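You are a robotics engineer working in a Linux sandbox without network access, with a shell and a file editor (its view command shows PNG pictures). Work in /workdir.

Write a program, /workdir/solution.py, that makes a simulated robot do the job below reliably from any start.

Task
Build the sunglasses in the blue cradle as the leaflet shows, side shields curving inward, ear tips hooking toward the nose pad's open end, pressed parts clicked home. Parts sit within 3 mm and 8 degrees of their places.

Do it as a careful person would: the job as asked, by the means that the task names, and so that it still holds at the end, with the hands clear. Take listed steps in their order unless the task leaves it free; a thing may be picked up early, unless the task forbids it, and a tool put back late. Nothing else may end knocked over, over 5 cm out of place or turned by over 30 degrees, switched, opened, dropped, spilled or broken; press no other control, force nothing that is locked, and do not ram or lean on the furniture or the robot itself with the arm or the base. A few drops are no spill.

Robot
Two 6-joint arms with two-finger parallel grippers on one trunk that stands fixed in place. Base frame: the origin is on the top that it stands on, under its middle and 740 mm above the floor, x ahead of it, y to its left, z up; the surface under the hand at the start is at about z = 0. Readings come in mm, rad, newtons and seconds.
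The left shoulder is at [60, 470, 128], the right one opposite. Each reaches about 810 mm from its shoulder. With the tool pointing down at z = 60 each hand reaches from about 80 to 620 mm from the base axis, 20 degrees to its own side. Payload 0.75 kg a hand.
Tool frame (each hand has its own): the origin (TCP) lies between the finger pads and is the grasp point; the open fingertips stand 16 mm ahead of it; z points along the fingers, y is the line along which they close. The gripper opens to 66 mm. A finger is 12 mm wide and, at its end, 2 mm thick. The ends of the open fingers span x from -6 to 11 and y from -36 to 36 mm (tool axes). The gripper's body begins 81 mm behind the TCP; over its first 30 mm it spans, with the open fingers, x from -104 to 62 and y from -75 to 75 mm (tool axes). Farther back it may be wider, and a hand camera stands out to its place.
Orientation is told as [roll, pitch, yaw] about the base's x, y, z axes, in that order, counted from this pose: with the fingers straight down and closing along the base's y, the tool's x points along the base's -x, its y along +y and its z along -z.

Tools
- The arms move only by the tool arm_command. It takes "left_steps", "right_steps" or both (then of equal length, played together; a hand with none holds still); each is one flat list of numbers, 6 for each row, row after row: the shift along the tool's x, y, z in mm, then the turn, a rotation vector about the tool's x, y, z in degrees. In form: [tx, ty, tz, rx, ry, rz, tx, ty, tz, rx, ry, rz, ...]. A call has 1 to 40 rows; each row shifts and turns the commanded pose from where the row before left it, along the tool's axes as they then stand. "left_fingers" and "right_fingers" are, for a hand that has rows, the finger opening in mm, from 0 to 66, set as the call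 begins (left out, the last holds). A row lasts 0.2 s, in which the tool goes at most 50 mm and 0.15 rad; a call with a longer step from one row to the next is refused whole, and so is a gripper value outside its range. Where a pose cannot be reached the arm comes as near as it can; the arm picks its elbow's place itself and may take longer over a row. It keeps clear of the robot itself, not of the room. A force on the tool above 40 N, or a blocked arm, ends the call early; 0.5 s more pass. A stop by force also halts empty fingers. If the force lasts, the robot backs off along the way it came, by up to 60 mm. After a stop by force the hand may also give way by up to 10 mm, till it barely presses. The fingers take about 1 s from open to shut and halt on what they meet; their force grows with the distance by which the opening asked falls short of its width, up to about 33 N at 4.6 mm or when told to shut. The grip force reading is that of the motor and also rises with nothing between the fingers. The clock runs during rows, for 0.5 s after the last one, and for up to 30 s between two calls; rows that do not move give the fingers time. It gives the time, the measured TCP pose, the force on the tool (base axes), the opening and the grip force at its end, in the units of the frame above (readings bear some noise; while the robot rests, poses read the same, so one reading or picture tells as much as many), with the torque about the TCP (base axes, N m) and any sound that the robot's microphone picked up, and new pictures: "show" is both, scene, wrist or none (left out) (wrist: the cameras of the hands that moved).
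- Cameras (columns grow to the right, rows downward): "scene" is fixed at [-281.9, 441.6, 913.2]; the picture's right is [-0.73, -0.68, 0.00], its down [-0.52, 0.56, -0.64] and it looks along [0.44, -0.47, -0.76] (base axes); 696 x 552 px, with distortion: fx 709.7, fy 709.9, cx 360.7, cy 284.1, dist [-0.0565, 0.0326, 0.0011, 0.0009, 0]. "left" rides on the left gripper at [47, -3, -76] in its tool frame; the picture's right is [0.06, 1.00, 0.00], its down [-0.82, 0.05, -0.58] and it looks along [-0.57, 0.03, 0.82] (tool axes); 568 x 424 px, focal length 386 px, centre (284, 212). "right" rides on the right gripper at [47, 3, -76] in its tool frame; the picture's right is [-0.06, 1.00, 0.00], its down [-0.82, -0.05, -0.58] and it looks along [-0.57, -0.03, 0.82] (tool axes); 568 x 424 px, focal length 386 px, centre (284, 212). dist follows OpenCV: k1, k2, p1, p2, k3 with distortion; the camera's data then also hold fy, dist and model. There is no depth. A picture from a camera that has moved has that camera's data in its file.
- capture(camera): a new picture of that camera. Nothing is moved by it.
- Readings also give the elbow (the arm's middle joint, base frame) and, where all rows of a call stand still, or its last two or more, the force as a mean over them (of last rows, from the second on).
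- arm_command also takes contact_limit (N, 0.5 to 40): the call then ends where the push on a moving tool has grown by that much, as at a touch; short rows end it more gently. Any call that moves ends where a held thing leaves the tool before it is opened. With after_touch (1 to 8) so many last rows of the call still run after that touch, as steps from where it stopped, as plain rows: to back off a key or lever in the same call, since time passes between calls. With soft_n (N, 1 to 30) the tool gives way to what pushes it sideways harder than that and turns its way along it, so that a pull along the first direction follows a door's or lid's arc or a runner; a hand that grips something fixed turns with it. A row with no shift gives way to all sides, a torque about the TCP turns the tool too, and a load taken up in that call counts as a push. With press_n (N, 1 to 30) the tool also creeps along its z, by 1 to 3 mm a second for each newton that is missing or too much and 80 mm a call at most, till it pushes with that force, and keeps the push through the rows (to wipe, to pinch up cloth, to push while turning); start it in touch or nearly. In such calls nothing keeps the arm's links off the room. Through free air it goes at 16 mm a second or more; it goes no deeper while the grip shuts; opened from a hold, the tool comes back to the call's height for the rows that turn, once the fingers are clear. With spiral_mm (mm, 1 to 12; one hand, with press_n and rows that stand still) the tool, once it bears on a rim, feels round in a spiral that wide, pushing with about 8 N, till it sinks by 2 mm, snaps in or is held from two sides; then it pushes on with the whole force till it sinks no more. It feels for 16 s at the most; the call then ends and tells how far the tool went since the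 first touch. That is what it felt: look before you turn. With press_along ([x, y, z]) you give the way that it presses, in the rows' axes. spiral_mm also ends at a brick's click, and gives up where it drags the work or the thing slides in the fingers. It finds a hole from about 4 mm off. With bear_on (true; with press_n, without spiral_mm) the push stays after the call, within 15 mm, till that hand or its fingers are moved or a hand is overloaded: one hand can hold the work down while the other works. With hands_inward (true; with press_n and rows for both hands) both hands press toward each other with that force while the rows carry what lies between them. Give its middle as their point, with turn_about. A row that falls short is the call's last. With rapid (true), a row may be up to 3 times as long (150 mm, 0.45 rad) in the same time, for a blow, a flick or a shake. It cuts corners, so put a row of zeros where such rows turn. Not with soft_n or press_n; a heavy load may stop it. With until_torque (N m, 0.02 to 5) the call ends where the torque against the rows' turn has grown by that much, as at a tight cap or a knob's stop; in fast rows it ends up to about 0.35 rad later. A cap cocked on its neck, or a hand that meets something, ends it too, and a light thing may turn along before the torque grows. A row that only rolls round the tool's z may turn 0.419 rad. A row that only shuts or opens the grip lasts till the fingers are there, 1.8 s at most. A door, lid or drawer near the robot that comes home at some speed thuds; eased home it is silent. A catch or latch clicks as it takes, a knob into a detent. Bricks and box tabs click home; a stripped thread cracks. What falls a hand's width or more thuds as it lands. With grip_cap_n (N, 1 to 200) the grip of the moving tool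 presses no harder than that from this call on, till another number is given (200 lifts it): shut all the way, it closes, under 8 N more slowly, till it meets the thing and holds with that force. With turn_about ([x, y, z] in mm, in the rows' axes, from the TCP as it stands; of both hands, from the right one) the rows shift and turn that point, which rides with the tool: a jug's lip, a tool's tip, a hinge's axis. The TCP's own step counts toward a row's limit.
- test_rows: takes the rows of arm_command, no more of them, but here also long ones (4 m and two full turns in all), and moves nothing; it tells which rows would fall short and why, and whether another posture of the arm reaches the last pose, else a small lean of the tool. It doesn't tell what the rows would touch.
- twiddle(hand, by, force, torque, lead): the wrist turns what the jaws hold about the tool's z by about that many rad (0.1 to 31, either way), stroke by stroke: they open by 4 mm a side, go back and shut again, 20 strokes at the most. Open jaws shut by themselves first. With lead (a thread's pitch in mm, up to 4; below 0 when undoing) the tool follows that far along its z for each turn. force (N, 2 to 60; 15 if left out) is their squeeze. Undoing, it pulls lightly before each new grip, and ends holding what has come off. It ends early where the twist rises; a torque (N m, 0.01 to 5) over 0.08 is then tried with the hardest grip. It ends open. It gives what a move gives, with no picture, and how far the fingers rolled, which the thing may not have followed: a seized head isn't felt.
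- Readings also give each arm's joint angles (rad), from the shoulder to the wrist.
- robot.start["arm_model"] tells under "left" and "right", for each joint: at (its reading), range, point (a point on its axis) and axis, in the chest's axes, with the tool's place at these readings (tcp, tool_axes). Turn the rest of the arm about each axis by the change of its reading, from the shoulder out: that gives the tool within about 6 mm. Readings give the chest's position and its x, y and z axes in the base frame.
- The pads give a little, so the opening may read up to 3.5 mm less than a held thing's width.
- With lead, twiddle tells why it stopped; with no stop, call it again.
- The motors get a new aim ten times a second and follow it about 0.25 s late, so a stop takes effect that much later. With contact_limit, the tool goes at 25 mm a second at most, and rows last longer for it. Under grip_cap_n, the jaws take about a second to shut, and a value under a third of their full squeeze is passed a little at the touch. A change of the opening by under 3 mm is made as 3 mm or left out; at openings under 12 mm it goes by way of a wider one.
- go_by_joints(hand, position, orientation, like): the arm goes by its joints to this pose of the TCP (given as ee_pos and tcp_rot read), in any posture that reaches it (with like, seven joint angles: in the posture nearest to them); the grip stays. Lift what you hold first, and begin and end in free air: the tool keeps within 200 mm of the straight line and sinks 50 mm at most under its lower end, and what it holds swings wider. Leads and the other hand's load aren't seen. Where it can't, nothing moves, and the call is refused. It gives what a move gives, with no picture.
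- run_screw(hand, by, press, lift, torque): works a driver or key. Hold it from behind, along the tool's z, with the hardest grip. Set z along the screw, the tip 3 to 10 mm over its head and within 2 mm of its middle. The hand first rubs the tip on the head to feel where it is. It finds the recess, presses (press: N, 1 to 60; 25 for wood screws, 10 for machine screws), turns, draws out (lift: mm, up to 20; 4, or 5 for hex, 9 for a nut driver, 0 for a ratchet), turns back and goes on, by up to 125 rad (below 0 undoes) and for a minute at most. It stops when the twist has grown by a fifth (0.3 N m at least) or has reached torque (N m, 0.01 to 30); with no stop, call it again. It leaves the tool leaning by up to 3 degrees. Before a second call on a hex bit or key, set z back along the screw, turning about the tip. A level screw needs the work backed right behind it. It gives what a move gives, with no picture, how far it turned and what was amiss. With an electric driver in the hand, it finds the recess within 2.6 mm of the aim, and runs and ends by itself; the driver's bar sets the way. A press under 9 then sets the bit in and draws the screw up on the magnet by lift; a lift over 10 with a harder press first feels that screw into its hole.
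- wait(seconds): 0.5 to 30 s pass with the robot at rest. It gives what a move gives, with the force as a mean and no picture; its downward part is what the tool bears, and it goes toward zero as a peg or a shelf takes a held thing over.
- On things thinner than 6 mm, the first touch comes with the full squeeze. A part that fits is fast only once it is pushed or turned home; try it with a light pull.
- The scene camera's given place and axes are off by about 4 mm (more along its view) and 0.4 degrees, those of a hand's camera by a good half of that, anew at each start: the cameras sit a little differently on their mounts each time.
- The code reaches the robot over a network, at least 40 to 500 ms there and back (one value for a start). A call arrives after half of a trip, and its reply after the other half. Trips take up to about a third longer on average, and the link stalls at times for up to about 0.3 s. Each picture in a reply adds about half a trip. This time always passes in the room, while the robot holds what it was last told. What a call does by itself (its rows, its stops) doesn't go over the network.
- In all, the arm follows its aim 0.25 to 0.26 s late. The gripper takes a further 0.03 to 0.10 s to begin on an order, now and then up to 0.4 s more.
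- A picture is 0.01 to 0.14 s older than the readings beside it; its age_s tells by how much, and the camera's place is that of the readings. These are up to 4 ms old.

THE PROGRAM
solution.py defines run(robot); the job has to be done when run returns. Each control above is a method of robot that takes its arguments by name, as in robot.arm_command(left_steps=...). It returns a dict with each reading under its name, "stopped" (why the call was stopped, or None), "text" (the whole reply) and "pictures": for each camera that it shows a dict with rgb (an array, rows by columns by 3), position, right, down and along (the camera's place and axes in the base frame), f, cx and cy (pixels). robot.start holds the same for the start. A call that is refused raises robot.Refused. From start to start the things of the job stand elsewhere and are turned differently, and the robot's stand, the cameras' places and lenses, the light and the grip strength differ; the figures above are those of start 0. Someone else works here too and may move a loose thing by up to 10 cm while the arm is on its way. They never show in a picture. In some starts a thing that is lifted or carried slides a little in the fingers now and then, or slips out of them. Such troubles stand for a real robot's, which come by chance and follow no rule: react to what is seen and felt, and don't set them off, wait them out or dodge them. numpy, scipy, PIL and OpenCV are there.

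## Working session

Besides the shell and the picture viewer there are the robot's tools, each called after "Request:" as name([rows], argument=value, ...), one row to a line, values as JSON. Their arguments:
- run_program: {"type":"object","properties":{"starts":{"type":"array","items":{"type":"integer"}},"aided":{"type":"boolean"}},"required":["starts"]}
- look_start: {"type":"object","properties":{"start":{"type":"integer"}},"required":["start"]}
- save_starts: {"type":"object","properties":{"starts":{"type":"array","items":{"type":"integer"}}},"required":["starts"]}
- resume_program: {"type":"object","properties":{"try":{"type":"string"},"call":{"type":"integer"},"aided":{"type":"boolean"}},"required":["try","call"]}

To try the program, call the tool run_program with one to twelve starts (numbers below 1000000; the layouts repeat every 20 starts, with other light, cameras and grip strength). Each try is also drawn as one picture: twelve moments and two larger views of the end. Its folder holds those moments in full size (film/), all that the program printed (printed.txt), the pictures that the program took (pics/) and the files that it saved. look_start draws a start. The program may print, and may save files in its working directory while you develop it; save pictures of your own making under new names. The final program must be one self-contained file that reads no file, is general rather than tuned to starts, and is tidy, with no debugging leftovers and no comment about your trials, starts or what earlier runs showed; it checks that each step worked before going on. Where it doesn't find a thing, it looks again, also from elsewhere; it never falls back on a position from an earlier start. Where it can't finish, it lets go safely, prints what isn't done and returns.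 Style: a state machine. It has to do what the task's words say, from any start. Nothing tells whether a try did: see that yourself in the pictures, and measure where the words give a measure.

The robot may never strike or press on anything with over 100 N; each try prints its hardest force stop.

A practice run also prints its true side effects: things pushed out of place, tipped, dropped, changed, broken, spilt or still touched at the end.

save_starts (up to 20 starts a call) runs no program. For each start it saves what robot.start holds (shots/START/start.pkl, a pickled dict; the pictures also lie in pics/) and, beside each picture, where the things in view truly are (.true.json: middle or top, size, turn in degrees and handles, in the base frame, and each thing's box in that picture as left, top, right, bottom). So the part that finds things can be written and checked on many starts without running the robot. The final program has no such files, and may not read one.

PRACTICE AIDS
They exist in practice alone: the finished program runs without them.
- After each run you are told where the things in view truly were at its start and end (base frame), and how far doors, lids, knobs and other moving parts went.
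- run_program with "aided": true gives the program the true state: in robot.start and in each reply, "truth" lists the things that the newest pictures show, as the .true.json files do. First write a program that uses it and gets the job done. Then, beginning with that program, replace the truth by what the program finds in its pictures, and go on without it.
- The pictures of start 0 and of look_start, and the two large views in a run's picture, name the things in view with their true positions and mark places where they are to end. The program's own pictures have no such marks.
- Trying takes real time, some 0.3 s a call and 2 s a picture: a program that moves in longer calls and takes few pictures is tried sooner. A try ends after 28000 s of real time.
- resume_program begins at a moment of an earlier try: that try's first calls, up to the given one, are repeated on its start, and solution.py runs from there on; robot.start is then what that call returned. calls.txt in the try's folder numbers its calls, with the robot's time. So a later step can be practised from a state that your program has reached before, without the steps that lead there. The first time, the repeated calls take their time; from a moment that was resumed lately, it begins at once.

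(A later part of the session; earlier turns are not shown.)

```bash
cd /workdir && cat src/e_plan.py
```

```text
# ---------------------------------------------------------------- the parts of the leaflet

@dataclass
class Pinch:
    """Two faces by which a part can be held: the middle between them, the line along which the fingers
    close, the width, and how far the fingertips may reach past the middle, the best first. Only a firm
    pinch is good enough for fitting the part; the others serve to move it or to turn it over."""
    middle: tuple
    axis: np.ndarray
    width: float
    depths: tuple
    cost: float = 0.0
    firm: bool = True
    slacks: tuple = (16, 11, 7, 5)      # by how much the open fingers may be wider


@dataclass(eq=False)
class Grasp:
    pinch: Pinch
    hand: np.ndarray            # the tool's pose in the part
    cost: float = 0.0


@dataclass(eq=False)
class Kind:
    """A kind of part. It is seated by 'grip' (pressed while held), by 'fingertips' (let go, then
    pressed from above) or by its own 'weight'."""
    shape: Shape
    pinches: list
    lead: float                 # height above its place at which it meets its mate
    entered: float              # height from which its mate guides it
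    seated_by: str
    symmetries: tuple = (IDENTITY,)
    soft: bool = False
    squeeze: float = FULL_GRIP
    let_go: float = 0.0         # height above its place at which the fingers open

    def grasps(self):
        grasps = []
        for pinch, sense, swing in itertools.product(self.pinches, (1, -1), np.arange(0, 360, 10) * DEG):
            closing, along = sense * pinch.axis, turn(swing * pinch.axis) @ (X if pinch.axis[2] else -Z)
            for rank, depth in enumerate(pinch.depths):
                hand = pose(np.c_[np.cross(closing, along), closing, along], pinch.middle + depth * along)
                hand = hand @ shift(-FINGERTIP)
                if gap_between([(GRIPPER, hand), *fingers_at(hand, pinch.width + 1)], [(self.shape, IDENTITY)], 1) > 0:
                    grasps.append(Grasp(pinch, hand, pinch.cost + 0.7 * rank))
        return grasps


@dataclass(eq=False)
class Part:
    name: str
    kind: Kind
    place: np.ndarray           # where it belongs, in the frame
    store: np.ndarray = None    # where the board has a holder for it
    mate: 'Part' = None         # the temple that it goes on
    carrier: object = None      # gives the pose of what it rides on; None while it is not found
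    local: np.ndarray = None
    done: bool = False
    troubles: int = 0
    misses: tuple = ()          # the arms and tool rotations with which gripping it has failed

    @property
    def placed(self):
        return self.carrier() @ self.local

    def ride(self, carrier, placed):
        self.carrier, self.local = carrier, inverse(carrier()) @ placed


HALF_TURN = pose(turn(np.pi * Z))


def leaflet_parts():
    """The parts in the leaflet's order. The nose pad's legs and the tips' hooks point along -x."""
    lens = Kind(lens_shape(), [Pinch((0, 0, 2), turn(k * np.pi / 4 * Z) @ X, 42, (0, -1)) for k in range(4)],
                3.0, 5.0, 'fingertips', let_go=5.0,
                symmetries=tuple(turned_about(2 * Z, flip * X) @ pose(turn(k * np.pi / 2 * Z))
                                 for flip in (0, np.pi) for k in range(4)))
    nose = Kind(nose_shape(), [Pinch((0, 0, 6.5), Y, 12.1, (2.5, 1)), Pinch((3, 0, 6.5), Y, 12.1, (2.5, 1), 0.6),
                               Pinch((-19.5, 0, 6.5), Y, 22, (2.5, 1, -0.5), 2, False),
                               Pinch((0, 0, 5.5), Z, 11, (3, 1.5), 1, False)],
                5.7, 0.0, 'fingertips', soft=True, squeeze=8.0)
    shield = Kind(shield_shape(), [Pinch((0, 0, 15), Y, 11.1, (5, 2, -2)),
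                                   Pinch((0, 10.9, 4.4), X, 49, (5, 3, 1), 1, False),
                                   Pinch((0, -3.5, 11), X, 18.5, (1.5, 0), 3, False),
                                   Pinch((0, 0, 11), Z, 22, (2, 0), 1, False)], 91.0, 70.0, 'weight')
    parts = [Part(f'{name} lens', lens, shift(0, side * RIM_Y, 21), shift(PEDESTAL_X, side * PEDESTAL_Y, 21))
             for name, side in (('left', 1), ('right', -1))]
    parts.append(Part('nose pad', nose, shift(STUD_X, 0, 24)))
    temples, shields, tips = [], [], []
    for name, side, colour, tip_colour in (('left', 1, 'red', 'yellow'), ('right', -1, 'blue', 'green')):
        def at(height):
            return shift(SOCKET_X, side * SOCKET_Y, height)
        temple = Kind(temple_shape(colour), [Pinch((0, 0, 42), X, 11.8, (6, 2, 0.5, -1.5, -3, -4.5)),
                                             Pinch((0, 0, 42), Y, 4.6, (6, 3, 0), 1)],
                      10.0, 4.0, 'grip', (IDENTITY, HALF_TURN))
        tip = Kind(tip_shape(tip_colour), [Pinch((0, 0, 10), Y, 9, (3, 1)),
                                           Pinch((0, 0, 8), X, 12.9, (3, 1, -1), 1, slacks=(44, 16, 11, 7, 5))],
                   14.5, 8.5, 'grip', soft=True)
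        temples.append(Part(f'{colour} temple', temple, at(20), shift(HOLDER_X, -side * HOLDER_Y, BOARD_TOP)))
        shields.append(Part(f'{name} shield', shield, at(30) @ (HALF_TURN if side > 0 else IDENTITY), mate=temples[-1]))
        tips.append(Part(f'{tip_colour} ear tip', tip, at(106.5), shift(HOLDER_X, side * PEG_Y, 15), temples[-1]))
    return parts + temples + shields + tips


# ---------------------------------------------------------------- the room, and plans in it

CLEAR = 22.0        # mm kept from all things on the way between two places
FOOT = 580.0        # mm to either side: so far the table reaches at least, since the arms stand on it
ELBOW_ROOM = 74.0   # mm that an elbow's middle keeps from the table's edge, where a wall may stand
CRADLE_PLAY = 2.2   # mm: seen farther aside than this, the frame lies on the ridge of its cradle
STEEPEST = 53 * DEG
REGRIP = 12.0       # what setting a part down and gripping it anew counts for among the costs


def way_in(tool):
    """The most nearly downward direction that keeps a thing between the open fingers."""
    return unit(tool[2, 1] * tool[:3, 1] - Z)


@dataclass
class Plan:
    """How to take a part from one pose to another: to its place, or to where it can be gripped anew."""
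    arm: Arm
    grasp: Grasp
    target: np.ndarray
    cost: float
    symmetry: np.ndarray = None     # how the part is turned in its place
    settled: np.ndarray = None      # how it comes to lie, if it is set down
    effort: float = 0.0             # what it will then still cost


class World:
    """Where things are, and what the arms can do among them."""

    def __init__(self, robot):
        self.calibration = Calibration()
        self.board, self.frame = self.calibration.board, self.calibration.frame
        self.arms = [Arm(robot, name, self.calibration) for name in ('left', 'right')]
        self.parts = leaflet_parts()
        self.lenses = [part for part in self.parts if part.kind.shape.is_round]
        for part in self.parts:
            if part.store is not None:
                part.carrier, part.local = self.board, part.store
        self.edges, self.leaflet, self.board_found = {1: FOOT, -1: FOOT}, None, False
        self.random = np.random.default_rng(0)

    @property
    def furniture(self):
        walls = [(WALL, shift(0, side * (edge + 15) - 15, 0)) for side, edge in self.edges.items()]
        return [(TABLE, IDENTITY), (STANDS, IDENTITY), *walls] + [(LEAFLET, self.leaflet)] * (self.leaflet is not None)

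    def see_room(self, pictures):
        plane, pale = map_wood([self.view(picture) for picture in pictures])
        self.edges = {side: max(FOOT, find_edge(plane, pale, side)) for side in (1, -1)}
        leaflet = find_leaflet(plane, pale)
        self.leaflet = self.leaflet if leaflet is None else leaflet

    def held(self, arm):
        return [(part.kind.shape, part.local) for part in self.parts if part.carrier == arm.tool]

    def around(self, arm, without=None):
        """Everything but the board, the frame, and this arm with what it holds."""
        other = self.arms[arm is self.arms[0]]
        return [*self.furniture, *hand_at(other.side, other.tool()), *fingers_at(other.tool(), other.gap),
                *((part.kind.shape, part.placed) for part in self.parts
                  if part.carrier not in (None, arm.tool) and part is not without)]

    def scene(self, arm, without=None):
        return [(BOARD, self.board()), (FRAME, self.frame())] * self.board_found + self.around(arm, without)

    def take_in(self, picture):
        arm = self.arms[picture.side < 0]
        self.calibration.see_board(picture, seen_from(self.board(), self.around(arm)), self.held(arm))
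        return picture

    def look(self, arm):
        return self.take_in(arm.picture())

    def view(self, picture, without=None):
        arm, camera = self.arms[picture.side < 0], self.board() @ picture.camera
        fingers = fingers_at(camera @ inverse(self.calibration.mount(arm.side)), picture.gap)
        held = [(part.kind.shape, part.placed) for part in self.parts
                if part.carrier == arm.tool and part is not without]
        return View(picture, camera, self.scene(arm, without) + fingers + held)

    def floors(self, point):
        """The heights on which a thing with its middle at a point may lie."""
        fixed = [(BOARD, self.board()), (FRAME, self.frame()), (TABLE, IDENTITY)]
        rays = np.array([Z, Z + 0.024 * X, Z - 0.024 * X, Z + 0.024 * Y, Z - 0.024 * Y])
        heights = np.maximum(500 - cast(seen_from(pose(TOOL_DOWN, (*point[:2], 500)), fixed), rays)[0], 0)
        return sorted({3 * round(height / 3) for height in heights if height < max(point[2], heights.min() + 1)})

    def elbow_room(self, arm, tool):
        return self.edges[arm.side] - ELBOW_ROOM - arm.side * elbow(arm.side, backward(arm.side, tool))[1]

    def allowed(self, arm, tool):
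        """Whether the robot lets a hand come so near its own stands."""
        near = gap_between(hand_at(arm.side, tool) + fingers_at(tool, 66), [(STANDS, IDENTITY)], 60) < 60
        return not near or arm.allows(self.calibration.joints(arm.side, tool))

    def strain(self, arm, tool):
        """The cost of a tool pose to an arm; infinite where it is out of reach."""
        joints = self.calibration.joints(arm.side, tool)
        spare = to_spare(joints)
        if spare < 0.04 or self.elbow_room(arm, tool) < 0:
            return np.inf
        stretch = size(tool[:2, 3] - shoulder(arm.side)[:2]) / 500
        return 0.08 / spare + (0.12 / spare) ** 2 + stretch ** 3 + 0.1 * joints[5] ** 2

    def room(self, arm, tool, opening, scene, held=(), enough=CLEAR + 3):
        """The gap that a hand leaves to a scene. The gripper's body is known less well than its fingers."""
        tips = gap_between(fingers_at(tool, opening) + seen_from(inverse(tool), held), scene, enough)
        return gap_between(hand_at(arm.side, tool), scene, tips + 5) - 5

    def headroom(self, arm, tool, opening, scene, held=(), way=-Z):
        """How far back along its way in a hand is clear of all things; None if it cannot get there."""
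        for height in range(30, 170, 10):
            if np.isinf(self.strain(arm, shift(-(height + 10) * way) @ tool)):
                break
            if self.room(arm, shift(-height * way) @ tool, opening, scene, held) >= CLEAR:
                return height
        return None

    def access(self, arm, part, placed, grasp):
        """The cost of coming to a part, or leaving it, with open fingers, and the best opening for that."""
        tool, scene = placed @ grasp.hand, self.scene(arm, part)
        best, way = (np.inf, None), way_in(tool)
        if self.room(arm, tool, grasp.pinch.width, scene, enough=2) < 0.7:
            return best
        scene.append((part.kind.shape, placed))
        for slack in grasp.pinch.slacks:
            if best[0] < 6 / slack:
                break
            opening, least = min(grasp.pinch.width + slack, 66), 6.0
            for height in (0, 8, 20, 40, 70):
                wanted = min(1 + height / 12, 3)
                least = min(least, self.room(arm, shift(-height * way) @ tool, opening, scene, enough=6) + 1 - wanted)
                if least < 0.7:
                    break
            if least >= 0.7 and 3 / least < best[0]:
                best = 3 / least, opening
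        possible = best[1] and self.headroom(arm, tool, best[1], scene, way=way) and self.allowed(arm, tool)
        return best if possible else (np.inf, None)

    def cheapest(self, part, placed, plans, then=lambda plan: True):
        """The best of some plans that leaves room for the hand. placed is None for a part that is held."""
        best, picks = None, {}
        for plan in sorted(plans, key=lambda plan: plan.cost):
            if plan.cost == np.inf or best and plan.cost > best.cost - 2:
                break
            key = plan.arm, plan.grasp
            if key not in picks:
                picks[key] = 1 if placed is None else self.access(plan.arm, part, placed, plan.grasp)[0]
            if np.isfinite(picks[key]):
                plan.cost += picks[key] + self.access(plan.arm, part, plan.target, plan.grasp)[0]
                if plan.cost < (best.cost if best else np.inf) and then(plan):
                    best = plan
        return best

    def picks(self, part, placed):
        """The arms and grasps that can reach a part at a pose, with their costs."""
        leaning = [(grasp, grasp.cost + tilt_cost(-placed[2, :3], grasp, 0.7)) for grasp in part.kind.grasps]
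        picks = []
        for (grasp, cost), arm in itertools.product((entry for entry in leaning if entry[1] < np.inf), self.arms):
            tool = placed @ grasp.hand
            misses = sum(missed is arm and size(turn_vector(rotation.T @ tool[:3, :3])) < 25 * DEG
                         for missed, rotation in part.misses)
            picks.append((arm, grasp, cost + self.strain(arm, tool) + 5 * misses))
        return [pick for pick in picks if pick[2] < np.inf]

    def plan_fitting(self, part, placed, picks):
        """The best plan that takes a part straight to its place."""
        plans, kind = [], part.kind
        for (arm, grasp, cost), symmetry in itertools.product(picks, kind.symmetries):
            target = self.frame() @ shift(0, 0, kind.let_go) @ part.place @ symmetry
            cost += 1.5 * tilt_cost(-target[2, :3], grasp) + 3 * (symmetry is not kind.symmetries[0])
            if cost < np.inf and grasp.pinch.firm:
                cost += 3 * blindness(kind.shape, grasp) if part.mate else 0
                cost += max(self.strain(arm, shift(0, 0, up) @ target @ grasp.hand) for up in (0, kind.lead + 40))
                plans.append(Plan(arm, grasp, target, cost, symmetry))
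        return self.cheapest(part, placed, plans)

    def openness(self, part, points):
        """For each point, how far off the nearest thing other than the part stands."""
        probe = Shape([disc(0, 0, 1, 1, 80, 'mat', '', 4)])
        scene = [(HOLDERS, self.board()), *self.around(self.arms[0], part)]
        scene = [(shape, placed) for shape, placed in scene if shape is not TABLE]
        return [(gap_between([(probe, shift(point))], scene, 45), point) for point in points]

    def free_spots(self, part):
        """A few points of the mat, well apart, with the most room for a part and the fingers."""
        margin = min(part.kind.shape.radius, 30)
        grid = itertools.product(np.arange(BOARD_X[0] + margin + 5, BOARD_X[1] - margin, 10), range(-210, 211, 10))
        points = [apply(self.board(), (x, y, BOARD_TOP)) for x, y in grid]
        spots = []
        for room, point in best_of(self.openness(part, points), len(points)):
            if room > margin + 4 and all(size(point - other) > 70 for _, other in spots):
                spots.append((room, point))
        return spots[:6]

    def plan_resting(self, part, placed, picks):
        """The best plan that sets a part down where, and how, it is easier to take on from."""
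        shape, plans, spots = part.kind.shape, [], self.free_spots(part)
        least, onward = efforts(part.kind)
        sides = [(face, effort) for face, effort in zip(shape.resting_faces, least) if effort < np.inf]
        yaws = (np.arange(0, 360, 30) + 11 * part.troubles) * DEG
        for (arm, grasp, cost), (face, effort) in itertools.product(picks, sides):
            down, trouble = stance(shape, face, grasp)
            for (room, spot), yaw in itertools.product(spots * bool(trouble < np.inf), yaws):
                settled = lying(shape, face, yaw, spot, spot[2])
                target = settled @ turned_about(shape.middle, turn_vector(turn_between(down, face)))
                target = shift(0, 0, spot[2] - bottom(shape, target)) @ target
                total = (cost + trouble + effort + 30 / room + self.strain(arm, target @ grasp.hand)
                         + size(spot[:2] - (self.frame() @ part.place)[:2, 3]) / 300)
                plans.append(Plan(arm, grasp, target, total, settled=settled, effort=effort))
        outcomes = {}

        def leads_on(plan):
            key = plan.settled.tobytes()
            if key not in outcomes:
                picks = self.picks(part, plan.settled)
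                if plan.effort < REGRIP:
                    outcomes[key] = self.plan_fitting(part, plan.settled, picks)
                else:
                    outcomes[key] = any(self.access(arm, part, plan.settled, grasp)[1] for arm, grasp, cost in picks
                                        if cost + onward[grasp] < plan.effort + 4)
            return outcomes[key]
        return self.cheapest(part, placed, plans, leads_on)

    def plan(self, part, placed, picks):
        return self.plan_fitting(part, placed, picks) or self.plan_resting(part, placed, picks)

    def plan_touch(self, part, point, way):
        """The arm, and its tool's pose about the fingertips, that best touch a part and go on along a way."""
        choices = []
        for arm, yaw, pitch in itertools.product(self.arms, range(0, 360, 15), (0, 25, 45)):
            turned = pose(tool_rotation(yaw * DEG, pitch * DEG)) @ shift(-FINGERTIP)
            move = to_twist(inverse(arm.tool()) @ shift(point) @ turned)
            cost = self.strain(arm, shift(point) @ turned) + pitch / 5 + size(move[:3]) / 100 + size(move[3:])
            choices += [(-cost, arm, turned)] * bool(cost < np.inf)
        for _, arm, turned in best_of(choices, len(choices)):
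            scene = self.scene(arm, part)
            tools = [shift(point + share * way + up * Z) @ turned for share in (0, 0.5, 1) for up in (0, 15)]
            if (all(self.room(arm, tool, 0, scene, enough=2) > 1 for tool in tools)
                    and all(self.headroom(arm, tool, 0, scene) and self.allowed(arm, tool) for tool in tools[::4])):
                return arm, turned
        raise Trouble('the fingertips cannot get at it')

    def way_home(self, part):
        """The level way to its place, for a round part that lies askew there; otherwise None."""
        shape = part.kind.shape
        way = apply(self.frame() @ part.place, shape.middle) - apply(part.placed, shape.middle)
        return way * (1, 1, 0) if shape.is_round and size(way) < 14 else None

    def way_to_cradle(self):
        """The level way back for the frame, if it lies farther aside than its cradle lets it; otherwise None."""
        way = (self.board() - self.frame())[:3, 3] * (1, 1, 0)
        return way if size(way) > CRADLE_PLAY else None

    def way_out(self, part):
        """A short level way on which a part slides freely to where it has the most room."""
        shape, scene = part.kind.shape, self.scene(self.arms[0], part)
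        middle = apply(part.placed, shape.middle) * (1, 1, 0)

        def merit(room, end):
            passed = [(shape, shift(share * (end - middle) + 2 * Z) @ part.placed) for share in (0.25, 0.5, 0.75, 1)]
            return gap_between(passed, scene, 1) > 0, room

        ends = self.openness(part, [middle + 28 * turn(k * np.pi / 6 * Z) @ X for k in range(12)])
        return max(ends, key=lambda entry: merit(*entry))[1] - middle

    def stands_free(self, arm, tool):
        return (self.strain(arm, tool) < np.inf and self.room(arm, tool, 66, self.scene(arm), self.held(arm)) >= CLEAR
                and self.allowed(arm, tool))

    def lookouts(self, point, twist):
        """An arm and the tool poses from which its camera sees a point freely, from several sides."""
        def poses(arm):
            scene, radial = self.scene(arm), twist + np.arctan2(*(point - shoulder(arm.side))[1::-1])
            for azimuth, pitch in ((60, 12), (-35, 0), (125, 0), (-110, 0), (15, 30), (90, 28), (-70, 28),
                                   (180, 0), (150, -12), (-150, -12)):
                for distance in (230, 280, 340, 190):
                    tool = looking_at(point, distance, radial + azimuth * arm.side * DEG, pitch * DEG)
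                    if (self.stands_free(arm, tool)
                            and cast(seen_from(tool @ MOUNTS[arm.side], scene), Z[None])[0][0] > distance - 25):
                        yield tool
                        break
        choices = [(arm, list(poses(arm))) for arm in self.arms]
        return max(choices, key=lambda choice: min(len(choice[1]), 3) + choice[0].side * point[1] / 1000)

    def park(self, arms):
        for arm in arms:
            parked = pose(tool_rotation(0), (260, 400 * arm.side, 230))
            if size(arm.error(parked)) > 40:
                self.travel(arm, parked)

    def travel(self, arm, tool):
        """Takes a hand to a pose by a way that is clear of all things."""
        scene, held, ends = self.scene(arm), self.held(arm), [arm.tool(), tool]
        first, last = (min(CLEAR, self.room(arm, end, arm.gap, scene, held)) for end in ends)
        elbow_room = min(0, self.elbow_room(arm, ends[0])) - 4

        def clear(postures, widening):
            """Whether the room stays as wide as at the start, and widens by this share of the way."""
            gone = 0
            for start, end in zip(postures, postures[1:]):
                length, along = way_length(arm.side, start, end), 0
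                while along < length:
                    step = self.calibration.tool(arm.side, forward(arm.side, start + (end - start) * along / length))
                    room = self.room(arm, step, arm.gap, scene, held)
                    if self.elbow_room(arm, step) < elbow_room or room < min(first + widening * gone, last) - 3:
                        return False
                    along, gone = along + max(room, 4), gone + max(room, 4)
            return True

        level = max(end[2, 3] for end in ends)
        for widening, attempt in itertools.product((0.15, 0), range(160 * (last > 6))):
            lift, stray = 25 * (attempt % 8), 10 * (attempt // 8)
            vias = [shift(*self.random.normal(0, stray, 2), level + lift - end[2, 3]) @ end for end in ends]
            postures = [self.calibration.joints(arm.side, via) for via in (ends[0], *vias * (attempt > 0), tool)]
            if min(map(to_spare, postures[1:])) > 0.02 and clear(postures, widening):
                arm.follow(postures[1:])
                if arm.adrift and self.room(arm, tool, arm.gap, scene, held, 60) > 50:
                    arm.anchor()
                return
        raise Trouble('there is no clear way for the hand')


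def tilt_cost(down, grasp, sideways=0.3):
    """The cost of the tool's lean when this direction of the part is down."""
    lean = angle(down, grasp.hand[:3, 2])
    return (lean / 0.6) ** 2 if lean < STEEPEST and abs(down @ grasp.hand[:3, 1]) < sideways else np.inf


def floor_cost(shape, down, grasp, sideways=0.3):
    """The same for a shape that touches a floor, which the fingers have to stay above."""
    fingers = [apply(placed, finger.vertices) for finger, placed in fingers_at(grasp.hand, grasp.pinch.width)]
    room = (shape.vertices @ down).max() - (np.vstack(fingers) @ down).max()
    return tilt_cost(down, grasp, sideways) if room > 0.7 else np.inf


def blindness(shape, grasp):
    """How much of the space just under a held part the hand's camera cannot see."""
    camera = grasp.hand @ MOUNTS[1]
    points = apply(inverse(camera), [(0, 0, -depth) for depth in (5, 9, 14, 20, 28)])
    scene = seen_from(camera, [(shape, IDENTITY), *fingers_at(grasp.hand, grasp.pinch.width)])
    return (cast(scene, points / points[:, 2:])[0] < points[:, 2]).mean()


def stance(shape, face, grasp):
    """The best way to let a part go so that it settles on a face: its direction that is down, and the cost."""
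    ways = [(face, np.inf)]
    for lean in np.array([0, 12, -12, 24, -24]) * DEG:
        down = turn(lean * grasp.hand[:3, 1]) @ face
        if tilt_cost(down, grasp) < np.inf and shape.falls_back(face, down):
            ways.append((down, floor_cost(shape, down, grasp) + (lean / 0.22) ** 2))
    return min(ways, key=lambda way: way[1])


@functools.cache
def efforts(kind):
    """The least cost of taking a part to its place, regrips included: from each face that it rests on,
    and from each grasp."""
    sides, grasps = kind.shape.resting_faces, kind.grasps
    lift = np.array([[grasp.cost + floor_cost(kind.shape, face, grasp, 0.7) for grasp in grasps] for face in sides])
    rest = np.array([[stance(kind.shape, face, grasp)[1] for grasp in grasps] for face in sides])
    onward = np.array([min(tilt_cost(-symmetry[2, :3], grasp) for symmetry in kind.symmetries)
                       if grasp.pinch.firm else np.inf for grasp in grasps])
    for _ in range(3):
        effort = (lift + onward).min(1)
        onward = np.minimum(onward, REGRIP + (rest + effort[:, None]).min(0))
    return effort, dict(zip(grasps, onward))
```

```bash
cd /workdir && ls runs/053_start262 && cat runs/053_start262/printed.txt && tail -20 runs/053_start262/calls.txt | cut -c1-220 && ls runs/053_start262/pics | tail -8 && cat mk.sh && cat dev/trace.py | head -80
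```

```text
calls.txt
film
film.png
pics
printed.txt
solution.py
right shield: it is not where it was
Not done: right shield
749 1055.3 s arm_command
750 1056.2 s arm_command
751 1057.2 s arm_command
752 1058.2 s arm_command
753 1059.1 s arm_command
754 1060.0 s arm_command
755 1062.0 s arm_command
756 1063.1 s arm_command
757 1064.0 s arm_command
758 1065.2 s arm_command
759 1066.3 s arm_command
760 1067.7 s arm_command
761 1069.0 s arm_command
762 1070.3 s arm_command
763 1071.2 s arm_command
764 1076.1 s arm_command
765 1078.2 s arm_command
766 1082.6 s arm_command
767 1083.5 s arm_command
768 1090.4 s arm_command
785_right.json
785_right.png
789_right.json
789_right.png
821_right.json
821_right.png
826_left.json
826_left.png
cd /workdir; cat src/[a-f]_*.py dev/trace.py $1 > solution.py; python3 -m py_compile solution.py


# ================= development wrapper (not part of the final program)
import builtins,re,time,pickle,traceback
_log=open('log.txt','w',buffering=1); np.set_printoptions(precision=2,suppress=True,linewidth=250)
def log(*a): builtins.print(re.sub(r'\[ ','[',re.sub(' +',' ',' '.join(map(str,a)))),file=_log)
def print(*a): builtins.print(*a); log('!!',*a)
class D: job=None; n=0; calls=0; view=None; fits=[]; steps=False; save=True
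def tw(m): return to_twist(m)*[1,1,1,57.3,57.3,57.3]
def wrap(owner,name,before=None,after=None):
    f=getattr(owner,name) if owner else globals()[name]
    @functools.wraps(f)
    def g(*a,**k):
        if before: before(*a,**k)
        r=f(*a,**k)
        if after: after(r,*a,**k)
        return r
    setattr(owner,name,g) if owner else globals().__setitem__(name,g)
def draw(pic,scene,name,ks):
    im=cv2.resize(np.ascontiguousarray(pic.rgb),None,fx=2,fy=2,interpolation=cv2.INTER_CUBIC)
    for k in ks:
        e=pic.edges(scene,k)
        for p,o in zip(pic.project(apply(scene[k][1],e.points)),e.outline):
            cv2.circle(im,tuple(int(v) for v in ((p+.5)*2-.5)*16),12,(255,0,255) if o else (0,255,0),-1,cv2.LINE_AA,4)
    cv2.imwrite(name+'.jpg',im[::-1,::-1,::-1],[1,88])
def now(): return max(a.reply['time_s'] for a in D.job.world.arms)
def _state(name):
    def b(self): D.job=self; log(f'== {name} [{self.part.name}] t={now():.0f} call={D.calls} cpu={time.process_time():.0f} wall={time.strftime("%H:%M:%S")}')
    return b
for _n in 'survey find choose pick lift carry insert set_down check press recover inspect finish put_aside review coax free nudge'.split(): wrap(Job,_n,_state(_n))
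def _call(r,a,control,**k):
    extra=[l for l in a.reply['text'].split('\n') if 'as far as' in l or not l.startswith(('left','right','chest','time_s','picture','hardest','stops so'))]
    if extra and not k.get('show'): log('   reply',extra)
def _count(a,control,**k): D.calls+=1
wrap(Arm,'call',_count,_call)
_c=Arm.call
def _cc(a,control,**k):
    try: _c(a,control,**k)
    except Trouble: _call(None,a,control); log('   joints',backward(a.side,a.reading),'gap',a.gap,'F',a.force); raise
Arm.call=_cc
def _pic(p,a): D.n+=1; p.n=D.n; D.truth=a.reply.get('truth')
wrap(Arm,'picture',None,_pic)
def _fb(r,c,p,st,h,search): p.tries=getattr(p,'tries',[])+[(search,round(float(r[0]),2),r[1])]
wrap(Calibration,'fit_board',None,_fb)
def _take(p,w,_):
    log(f' pic {p.n} {"L" if p.side>0 else "R"}',p.shows_board,p.tries,'board',w.board()[:2,3],'%.1f'%tw(w.board())[5],'frame',tw(inverse(w.board())@w.frame())[[0,1,5]])
    if not p.shows_board or p.n<=10:
        v=w.view(p); draw(p,seen_from(v.camera,[(BOARD,w.board()),(FRAME,w.frame())]+v.others),f'o{p.n:03d}_board',[0,1])
wrap(World,'take_in',None,_take)
def _track(r,shape,guess,spread,view):
    w=D.job.world; p=view.picture; P=guess if r is None else r; p.k=getattr(p,'k',0)+1
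    m=apply(P,shape.middle)-apply(guess,shape.middle)
    log(f'   track {shape.material}','NONE' if r is None else '','moved',m,turn_vector(P[:3,:3]@guess[:3,:3].T)*57.3,'at',apply(inverse(w.frame())@P,(0,0,0)),'out %.2f/%.2f filled %.2f'%(agreement(shape,P,[view]),agreement(shape,P,[view],1.5),Evidence(view,shape,guess,14).filled(P)))
    draw(p,seen_from(view.camera,[(shape,P)]+view.others),f'o{p.n:03d}_{p.k}{shape.material}',[0,2])
    if D.save: pickle.dump(dict(rgb=p.rgb,f=p.focal,c=p.centre,side=p.side,gap=p.gap,camera=view.camera,guess=guess,spread=spread,result=r,shape=key(shape),others=[(key(s),m) for s,m in view.others]),open(f't{p.n:03d}_{p.k}.pkl','wb'))
def key(s):
    for n in 'BOARD FRAME TABLE LEAFLET STANDS GRIPPER LINK'.split():
        if s is globals()[n]: return n
    for k in (-1,1):
        if s is FINGERS[k]: return k
    return s.material
wrap(None,'track',None,_track)
def _rec(r,shape,middle,floors,views):
    P,lead=r; w=D.job.world
    log('   recognise',shape.material,floors,len(views),'lead %.2f'%lead,None if P is None else (apply(P,shape.middle),'tilt %.0f yaw %.0f'%(angle(P[:3,2],Z)/DEG,np.arctan2(P[1,0],P[0,0])/DEG)))
    if len(views)==2: pickle.dump((shape.material,floors,middle,'',[dict(rgb=v.picture.rgb,f=v.picture.focal,c=v.picture.centre,side=v.picture.side,camera=v.camera,others=[(key(s),m) for s,m in v.others]) for v in views]),open(f'r{D.n:03d}.pkl','wb'))
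    if P is not None:
        for v in views: draw(v.picture,seen_from(v.camera,[(shape,P)]+v.others),f'o{v.picture.n:03d}_rec',[0])
wrap(None,'recognise',None,_rec)
wrap(None,'sightings',None,lambda r,s,v:log('   sightings',s.material,[p.round() for p in r[:5]]))
wrap(None,'find_leaflet',None,lambda r,p,v:(log('   leaflet',None if r is None else tw(r),D.job.world.edges),cv2.imwrite(f'map{D.n}.png',np.uint8(127+127*v))))
def _plan(pl,w,part,placed,picks):
    if pl is None: return log('   plan NONE')
    g=pl.grasp; a=(part.placed@g.hand); b=pl.target@g.hand
    log(f'   plan {pl.arm.name} pinch {g.pinch.axis} {g.pinch.width} tilt {angle(a[:3,2],-Z)/DEG:.0f}>{angle(b[:3,2],-Z)/DEG:.0f} cost {pl.cost:.1f}','REST' if pl.symmetry is None else '')
wrap(World,'plan',None,_plan)
_lower=Arm.lower
def lower(a,tool,point=FINGERTIP,**k):
    c,go,rows=D.calls,Arm.go,[]
    def traced(self,aim): go(self,aim); rows.append('%.1f,%.1f,%.1f/%.0f'%(*self.error(tool,point),self.force[2]))
```

```bash
cd /workdir && cat src/d_arm.py && sed -n 1,200p src/c_fit.py
```

```text
# ---------------------------------------------------------------- arms

TOUCH = 9.0         # N: a load that counts as having met something
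FULL_GRIP = 200     # N: the cap that leaves the grip its whole force
ROW = 32.0          # mm: the most that the tool goes in one row


class Trouble(Exception):
    """A step did not work; the state machine recovers and tries again."""


class Arm:
    """One arm: its readings, the pose last commanded, and moves to true poses."""

    def __init__(self, robot, name, calibration):
        self.robot, self.name, self.calibration = robot, name, calibration
        self.side = 1 if name == 'left' else -1
        self.clicks, self.opening, self.adrift, self.seated = 0, None, True, False
        self.take(robot.start)
        self.aim = self.reading

    def take(self, reply):
        roll, pitch, yaw = reply[self.name + '_tcp_rot']
        rotation = turn(yaw * Z) @ turn(pitch * Y) @ turn(roll * X) @ TOOL_DOWN
        self.reading = pose(rotation, reply[self.name + '_ee_pos'])
        self.gap, self.squeeze = reply[self.name + '_finger_gap'], reply[self.name + '_grasp_force']
        self.force = np.array(reply[self.name + '_force'], float)
        heard = [line for line in reply['text'].splitlines() if line.startswith('heard')]
        self.clicks += any('snap' in line or 'click' in line for line in heard)
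        self.reply = reply

    def tool(self):
        return self.calibration.tool(self.side, self.reading)

    def error(self, tool, point=FINGERTIP):
        return apply(tool, point) - apply(self.tool(), point)

    def call(self, control, **arguments):
        try:
            self.take(getattr(self.robot, control)(**arguments))
        except self.robot.Refused as refusal:
            raise Trouble(f'a move was refused: {refusal}') from refusal
        if self.reply['stopped'] or 'as far as the arm can' in self.reply['text']:
            self.aim, self.adrift = self.reading, True
            raise Trouble(f'a move ended early: {self.reply["stopped"] or "out of reach"}')

    def anchor(self):
        """Rows count from the commanded pose, which is only roughly known at the start and after
        a stop. In free air, a move to where it is thought to be sets it exactly."""
        m = self.aim[:3, :3] @ TOOL_DOWN
        angles = np.arctan2(m[2, 1], m[2, 2]), -np.arcsin(m[2, 0]), np.arctan2(m[1, 0], m[0, 0])
        with contextlib.suppress(self.robot.Refused):
            self.take(self.robot.go_by_joints(hand=self.name, position=self.aim[:3, 3].tolist(),
                                              orientation=np.array(angles).tolist(),
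                                              like=np.array(self.reply[self.name + '_joint angles']).tolist()))
            self.adrift = bool(self.reply['stopped'])

    def rows(self, aims):
        """One row for each commanded pose, and the pose that they end at.
        What rounding takes from a row is added to the next."""
        rows, aim = [], self.aim
        for wanted in aims:
            move = to_twist(inverse(aim) @ wanted)
            shifted, turned = move[:3].round(1), (move[3:] / DEG).round(2)
            rows += [*shifted.tolist(), *turned.tolist()]
            aim = aim @ pose(turn(turned * DEG), shifted)
        return {self.name + '_steps': rows}, aim

    def allows(self, posture):
        """Asks the robot whether it would go to a posture."""
        way = np.linspace(backward(self.side, self.aim), posture, 7)[1:]
        rows, _ = self.rows([forward(self.side, joints) for joints in way])
        return "robot's body" not in self.robot.test_rows(**rows)['text']

    def send(self, aims, **options):
        for first in range(0, len(aims), 40):
            rows, aim = self.rows(aims[first:first + 40])
            self.call('arm_command', **rows, **options)
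            self.aim = aim

    def go(self, aim):
        """Commands a pose, along a straight line."""
        move = to_twist(inverse(self.aim) @ aim)
        count = int(max(size(move[:3]) / 6, size(move[3:]) / 0.05)) + 1
        self.send([blend(self.aim, aim, (k + 1) / count) for k in range(count)])

    def follow(self, postures):
        """Goes by the joints through the postures, with a short rest at each."""
        joints, aims = backward(self.side, self.aim), []
        for posture in postures:
            posture = posture + JOINT_FRICTION * np.tanh((posture - joints) / 0.02)
            way = np.linspace(joints, posture, int(way_length(self.side, joints, posture) / ROW) + 2)
            aims += [forward(self.side, step) for step in (*way[1:], posture)]
            joints = posture
        self.send(aims)

    def grip(self, opening, squeeze=FULL_GRIP):
        """Sets the fingers, a second time if a jolt at their first touch ends the call."""
        if opening != self.opening:
            rows = 3 + int(abs(self.gap - opening) / 14) + 4 * (opening == 0)
            options = {self.name + '_fingers': float(opening), 'grip_cap_n': squeeze}
            self.opening = opening
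            try:
                self.send([self.aim] * rows, **options)
            except Trouble:
                self.send([self.aim] * rows, **options)

    def picture(self):
        self.send([self.aim], show='wrist')
        return Picture(self.reply['pictures'][self.name], self.side, self.reading, self.gap)

    def righted(self, aim, tool, point):
        """A commanded pose, turned about a point of the tool by what the true pose lacks."""
        missing = turn_vector(tool[:3, :3] @ self.tool()[:3, :3].T)
        gain = np.interp(size(missing), [0.4 * DEG, 1.5 * DEG], [0, 0.9])
        return turned_about(apply(aim, point), gain * missing) @ aim

    def reach(self, tool, point=FINGERTIP):
        """One straight move that takes out what is missing to a true pose."""
        self.go(shift(self.error(tool, point)) @ self.righted(self.aim, tool, point))

    def sinking(self, point):
        """How far a point of the tool sinks for each rad of each joint."""
        joints = backward(self.side, self.reading)
        heights = [apply(forward(self.side, joints + step), point)[2] for step in 1e-4 * np.eye(6)]
        return (apply(self.reading, point)[2] - np.array(heights)) / 1e-4

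    def lower(self, tool, point=FINGERTIP, way=-Z, stride=12.0, near=0.5, press=TOUCH, within=0.0):
        """Brings a point of the tool down near its true place, in steps that all go one way, since the
        joints stick when they turn back; so a large error is first taken out on a move upward.
        Ends early at a click or at a touch; within so many mm of the place it first presses.
        Takes the load off again, and gives the distance that is left.

        The joints are springs. Against a stop they are bent in the one way that pushes straight
        down, or the hand would drift sideways by millimetres and take the work along."""
        error, missing = self.error(tool, point), size(turn_vector(tool[:3, :3] @ self.tool()[:3, :3].T))
        if stride > 3 and (size(np.cross(error, way)) > 3.5 or missing > 2.5 * DEG):
            self.reach(shift(-(max(error @ way, 0) + 10) * way) @ tool, point)
        free, blocked, moving, clicks = self.aim, 0.0, True, self.clicks
        for _ in range(120):
            error, sinking = self.error(tool, point), self.sinking(point)
            stiffness, ahead = 1 / (sinking @ (sinking / JOINT_STIFFNESS)), error @ way
            load, pressing = blocked * stiffness, ahead < within
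            if ahead < near or self.clicks > clicks or load > (press if pressing else TOUCH) or self.force[2] > 36:
                break
            pushing = load > (1 if pressing else 4)
            step = min(4 / stiffness, 3.0) if pushing else np.clip(0.6 * ahead, 1.0 + 0.5 * near, stride)
            if not pushing:
                aside = beyond(error - ahead * way, 0.15 if moving else 0.7)
                free = shift(0.8 * aside) @ (self.righted(free, tool, point) if stride > 3 and moving else free)
            wanted = blocked + step * pushing
            free = shift((step - wanted + blocked) * way) @ free
            self.go(forward(self.side, backward(self.side, free) + wanted * stiffness * sinking / JOINT_STIFFNESS))
            made = ahead - self.error(tool, point) @ way
            moving = made > 0.4 * step or self.force[2] < 6
            blocked = max(blocked + step - made, 0.0) * (self.force[2] >= 6) * (0.75 if made > 0.7 * step else 1)
            free = shift((wanted - blocked) * way) @ free
        if blocked > 0.5:
            self.go(free)
        return self.error(tool, point) @ way

    def rise(self, height):
        """Goes straight up, in small steps at first."""
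        top = shift(0, 0, height) @ self.tool()
        turned = self.calibration.joints(self.side, top) - backward(self.side, self.reading)
        self.go(forward(self.side, backward(self.side, self.aim) + 2 * JOINT_FRICTION * np.tanh(turned / 0.01)))
        for _ in range(30):
            error = self.error(top)
            if error[2] < 4:
                break
            self.go(shift(*(0.7 * error[:2]), min(error[2] + 2, 4 + 0.8 * abs(height - error[2]), 17)) @ self.aim)


def way_length(side, start, end):
    """The length of the straight way between two postures, at the rate of its fastest stretch and with
    turns counted as what they do to the gripper's corners."""
    tools = [forward(side, joints) for joints in np.linspace(start, end, 7)]
    moves = np.array([to_twist(inverse(a) @ b) for a, b in zip(tools, tools[1:])]) * len(tools[1:])
    shifts, turns = np.linalg.norm(moves.reshape(-1, 2, 3), axis=2).max(0)
    return max(shifts, 290 * turns, 350 * np.abs(end - start).max())


# ---------------------------------------------------------------- parts in pictures

# Mean and spread of log(red / green), log(green / blue) and log brightness, by material.
TONES = dict(
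    mat=((0, 0, -0.1), (0.05, 0.05, 0.33)), cradle=((-0.21, -0.21, -0.6), (0.07, 0.06, 0.33)),
    table=((0.27, 0.33, -0.45), (0.07, 0.08, 0.35)), black=((0, -0.03, -1.6), (0.08, 0.08, 0.4)),
    red=((0.85, 0.11, -0.7), (0.3, 0.1, 0.45)), blue=((-0.35, -0.5, -0.75), (0.17, 0.11, 0.45)),
    green=((-0.68, 0.53, -0.7), (0.18, 0.13, 0.45)), yellow=((0.19, 1.1, -0.7), (0.08, 0.28, 0.45)),
    orange=((0.56, 0.72, -0.6), (0.11, 0.18, 0.5)), brown=((0.22, 0.22, -1.15), (0.1, 0.13, 0.3)))

ALIKE = dict(black=('black', 'robot'), mat=('mat', 'white'), table=('table', 'wood', 'rim'))


def look_alike(materials, material):
    """Which of the materials may pass for the given one in a picture."""
    return np.isin(materials, [MATERIALS.index(name) for name in ALIKE.get(material, (material,))])


def grown(mask, pixels):
    return cv2.dilate(mask.astype(np.uint8), np.ones((2 * pixels + 1,) * 2)) > 0


def steps_in(image, across=3):
    """How much an image changes within a few pixels, in the channel where it changes most."""
    return np.atleast_3d(cv2.morphologyEx(image, cv2.MORPH_GRADIENT, np.ones((across, across)))).max(2)


@dataclass
class View:
    """A picture, its camera's pose, and the other things that may show in it."""
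    picture: Picture
    camera: np.ndarray
    others: list

    def edges(self, shape, placed):
        scene = seen_from(self.camera, [(shape, placed), *self.others])
        return self.picture.edges(scene, 0), scene[0][1]

    def behind(self, pixels):
        """The depth, the point and the material of the other things at these pixels."""
        rays = self.picture.rays(pixels)
        depth, _, material, _ = cast(seen_from(self.camera, self.others), rays)
        return depth, apply(self.camera, rays * depth[:, None]), material

    def misfits(self):
        """How badly each pixel fits each material. Light and wood vary, so the mat sets
        the white balance, and the table's tone is taken from the picture."""
        logs = np.log(cv2.GaussianBlur(self.picture.rgb.astype(np.float32), (0, 0), 0.8) + 6)
        brightness = logs.mean(2) - np.percentile(logs.mean(2), 72) - 0.25
        tone = np.dstack([-np.diff(logs, axis=2), np.maximum(brightness, -1.8)])
        v, u = np.mgrid[8:self.picture.height:16, 8:self.picture.width:16].reshape(2, -1)
        materials, tints = self.behind(np.c_[u, v])[2], {}
        for name in ('mat', 'table'):
            samples = tone[v, u][materials == MATERIALS.index(name)] - TONES[name][0]
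            tints[name] = np.median(np.vstack([samples, np.zeros((8, 3))]), axis=0)
        misfits = {}
        for name, (mean, spread) in TONES.items():
            away = (tone - np.float32(mean + tints.get(name, tints['mat'] * (1, 1, 0)))) / np.float32(spread)
            misfits[name] = 4 * np.log1p((away ** 2).sum(2) / 5) + np.log(np.prod(spread))
        return misfits

    def sharpness(self):
        """For each pixel, from 0 in a plain area to 1 on a clear edge."""
        return cv2.GaussianBlur(np.clip(steps_in(self.picture.smooth) - 0.5, 0, 1), (0, 0), 1.0)

    def likeness(self, material, behind, window=np.s_[:, :]):
        """For each pixel, from -1 where it surely shows something else to 1 where it shows the material.
        Rivals other than the materials behind count as unlikely."""
        rivals = [self.misfits[name][window] + 5 * ~grown(look_alike(behind, name) | (behind < 0), 3)
                  for name in TONES.keys() - {material}]
        return np.tanh((np.min(rivals, axis=0) - self.misfits[material][window]) / 2).astype(np.float32)


class Evidence:
    """What the colours of a view, and with some weight its edges, say for and against a shape's silhouette,
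    round about a pose."""

    def __init__(self, view, shape, placed, slack, edge_weight=0):
        picture, self.shape, self.view = view.picture, shape, inverse(view.camera)
        self.picture, points = picture, apply(self.view @ placed, shape.vertices)
        pixels, depth = picture.project(points), max(points[:, 2].mean(), 30)
        limit, margin = (picture.width, picture.height), slack * picture.focal / depth
        self.corner = np.clip(pixels.min(0) - margin, 0, np.subtract(limit, 4)).astype(int)
        far = np.clip(pixels.max(0) + margin, self.corner + 4, limit).astype(int)
        self.step = 1 + int(np.prod(far - self.corner) > 150 ** 2)
        window = np.s_[self.corner[1]:far[1]:self.step, self.corner[0]:far[0]:self.step]
        v, u = np.mgrid[window]
        met, spots, materials = view.behind(np.c_[u.ravel(), v.ravel()])
        materials = materials.reshape(u.shape)
        nearer = (met < points[:, 2].max()) & (spots[:, 2] > bottom(shape, placed) + 3)
        self.weights = view.likeness(shape.material, materials, window)
        self.weights = (self.weights + cv2.dilate(self.weights, np.ones((3, 3)))) / 2
        self.weights[grown(nearer.reshape(u.shape), 1) & (self.weights < 0)] = 0
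        self.weights[grown(look_alike(materials, shape.material), 1)] = 0
        self.edge_weights = edge_weight * view.sharpness[window]
        self.unit = 6 / max(steps_in(self.covered(placed), 2).sum(), 60)

    def covered(self, placed):
        pixels = self.picture.project(apply(self.view @ placed, self.shape.vertices))
        pixels = np.round((pixels - self.corner) / self.step * 8).astype(np.int32)
        mask = np.zeros(self.weights.shape, np.uint8)
        for solid in np.split(pixels, self.shape.starts[1:]):
            cv2.fillConvexPoly(mask, cv2.convexHull(solid), 1, shift=3)
        return mask

    def score(self, placed):
        mask = self.covered(placed)
        return self.unit * float(np.vdot(self.weights, mask)) + cv2.mean(self.edge_weights, steps_in(mask, 2))[0]

    def filled(self, placed):
        """The share of the silhouette that has the shape's colour, of what can be judged."""
        weights = self.weights[self.covered(placed) > 0]
        return np.maximum(weights, 0).sum() / max(np.abs(weights).sum(), 10)


def spread_about(spreads, axes=np.eye(4)):
    """The root of the covariance of a twist, from spreads along other axes (their pose in the part)."""
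    carry = np.kron(np.eye(2), axes[:3, :3])
    carry[:3, 3:] = np.cross(axes[:3, 3], axes[:3, :3].T).T
    return carry * np.asarray(spreads)


def search(evidence, guess, spread, rounds=14, count=40):
    """The pose near a guess whose silhouettes the colours bear out best, by an evolving sample."""
    def merit(u):
        return sum(e.score(guess @ from_twist(spread @ u)) for e in evidence) - 0.5 * u @ u

    random = np.random.default_rng(0)
    mean, covariance, best = np.zeros(6), np.eye(6), (merit(np.zeros(6)), np.zeros(6))
    ranks = np.log(count // 4 + 0.5) - np.log(np.arange(count // 4) + 1)
    ranks /= ranks.sum()
    for _ in range(rounds):
        samples = mean + random.standard_normal((count, 6)) @ np.linalg.cholesky(covariance).T
        merits = np.array([merit(u) for u in samples])
        order = np.argsort(-merits)[:len(ranks)]
        if merits[order[0]] > best[0]:
            best = merits[order[0]], samples[order[0]]
        steps = samples[order] - mean
        mean, covariance = mean + ranks @ steps, 0.45 * covariance + 0.55 * (steps.T * ranks) @ steps
    return best[0], guess @ from_twist(spread @ best[1])


def refine(shape, guess, spread, views, start=None, radii=(4, 3, 2, 2, 2)):
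    """Fits a shape's edges to the views, held near a guess by its spread."""
    placed, information = guess if start is None else start, np.linalg.inv(spread @ spread.T)
    for radius in radii:
        matrix, vector = information.copy(), -information @ to_twist(inverse(guess) @ placed)
        for view in views:
            edges, seen = view.edges(shape, placed)
            if len(edges.points) > 3:
                more = view.picture.equations(edges, seen, radius)
                matrix, vector = matrix + more[0], vector + more[1]
        placed = placed @ from_twist(np.linalg.solve(matrix, vector))
    return placed


def agreement(shape, placed, views, within=1.0, inner=False):
    """The share of a shape's outline, or of its inner edges, that the views show in its place."""
    agreed = []
    for view in views:
        edges, seen = view.edges(shape, placed)
        agreed += list(view.picture.agreement(edges.where(edges.outline != inner), seen, within))
    return sum(agreed) / max(len(agreed), 15)


def even_agreement(shape, placed, view):
    """The same for one view, with the few edges that run one way counting as much as the many that
    run the other: only the end of a long part shows how far it has slid."""
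    edges, seen = view.edges(shape, placed)
    edges = edges.where(edges.outline)
    weights = edges.normals ** 2
    return np.mean(view.picture.agreement(edges, seen, 1.5) @ weights / np.maximum(weights.sum(0), 4))


def blemishes(shape, placed, view):
    """How much edge a view shows inside a shape's plain faces, as a share of the edges that it should show."""
    picture, scene = view.picture, seen_from(view.camera, [(shape, placed), *view.others])
    pixels = picture.project(apply(scene[0][1], shape.vertices))
    limit = np.array([picture.width, picture.height])
    corner = np.clip(pixels.min(0) - 3, 0, limit - 4).astype(int)
    far = np.clip(pixels.max(0) + 4, corner + 4, limit).astype(int)
    window = np.s_[corner[1]:far[1], corner[0]:far[0]]
    v, u = np.mgrid[window]
    _, body, _, normal = cast(scene, picture.rays(np.c_[u.ravel(), v.ravel()]))
    inside = (body == 0).reshape(u.shape)
    facing = np.float32(normal.reshape(*u.shape, 3) * inside[..., None])
    marked = steps_in(facing, 5) > 0.3
    return (inside & ~marked & (steps_in(picture.smooth[window]) > 1.2)).sum() / max(marked.sum(), 100)


def best_of(scored, count):
    return sorted(scored, key=lambda entry: -entry[0])[:count]


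def recognise(shape, middle, floors, views):
    """Fits a shape that lies somehow near a point, at one of some heights. Gives the pose that explains
```

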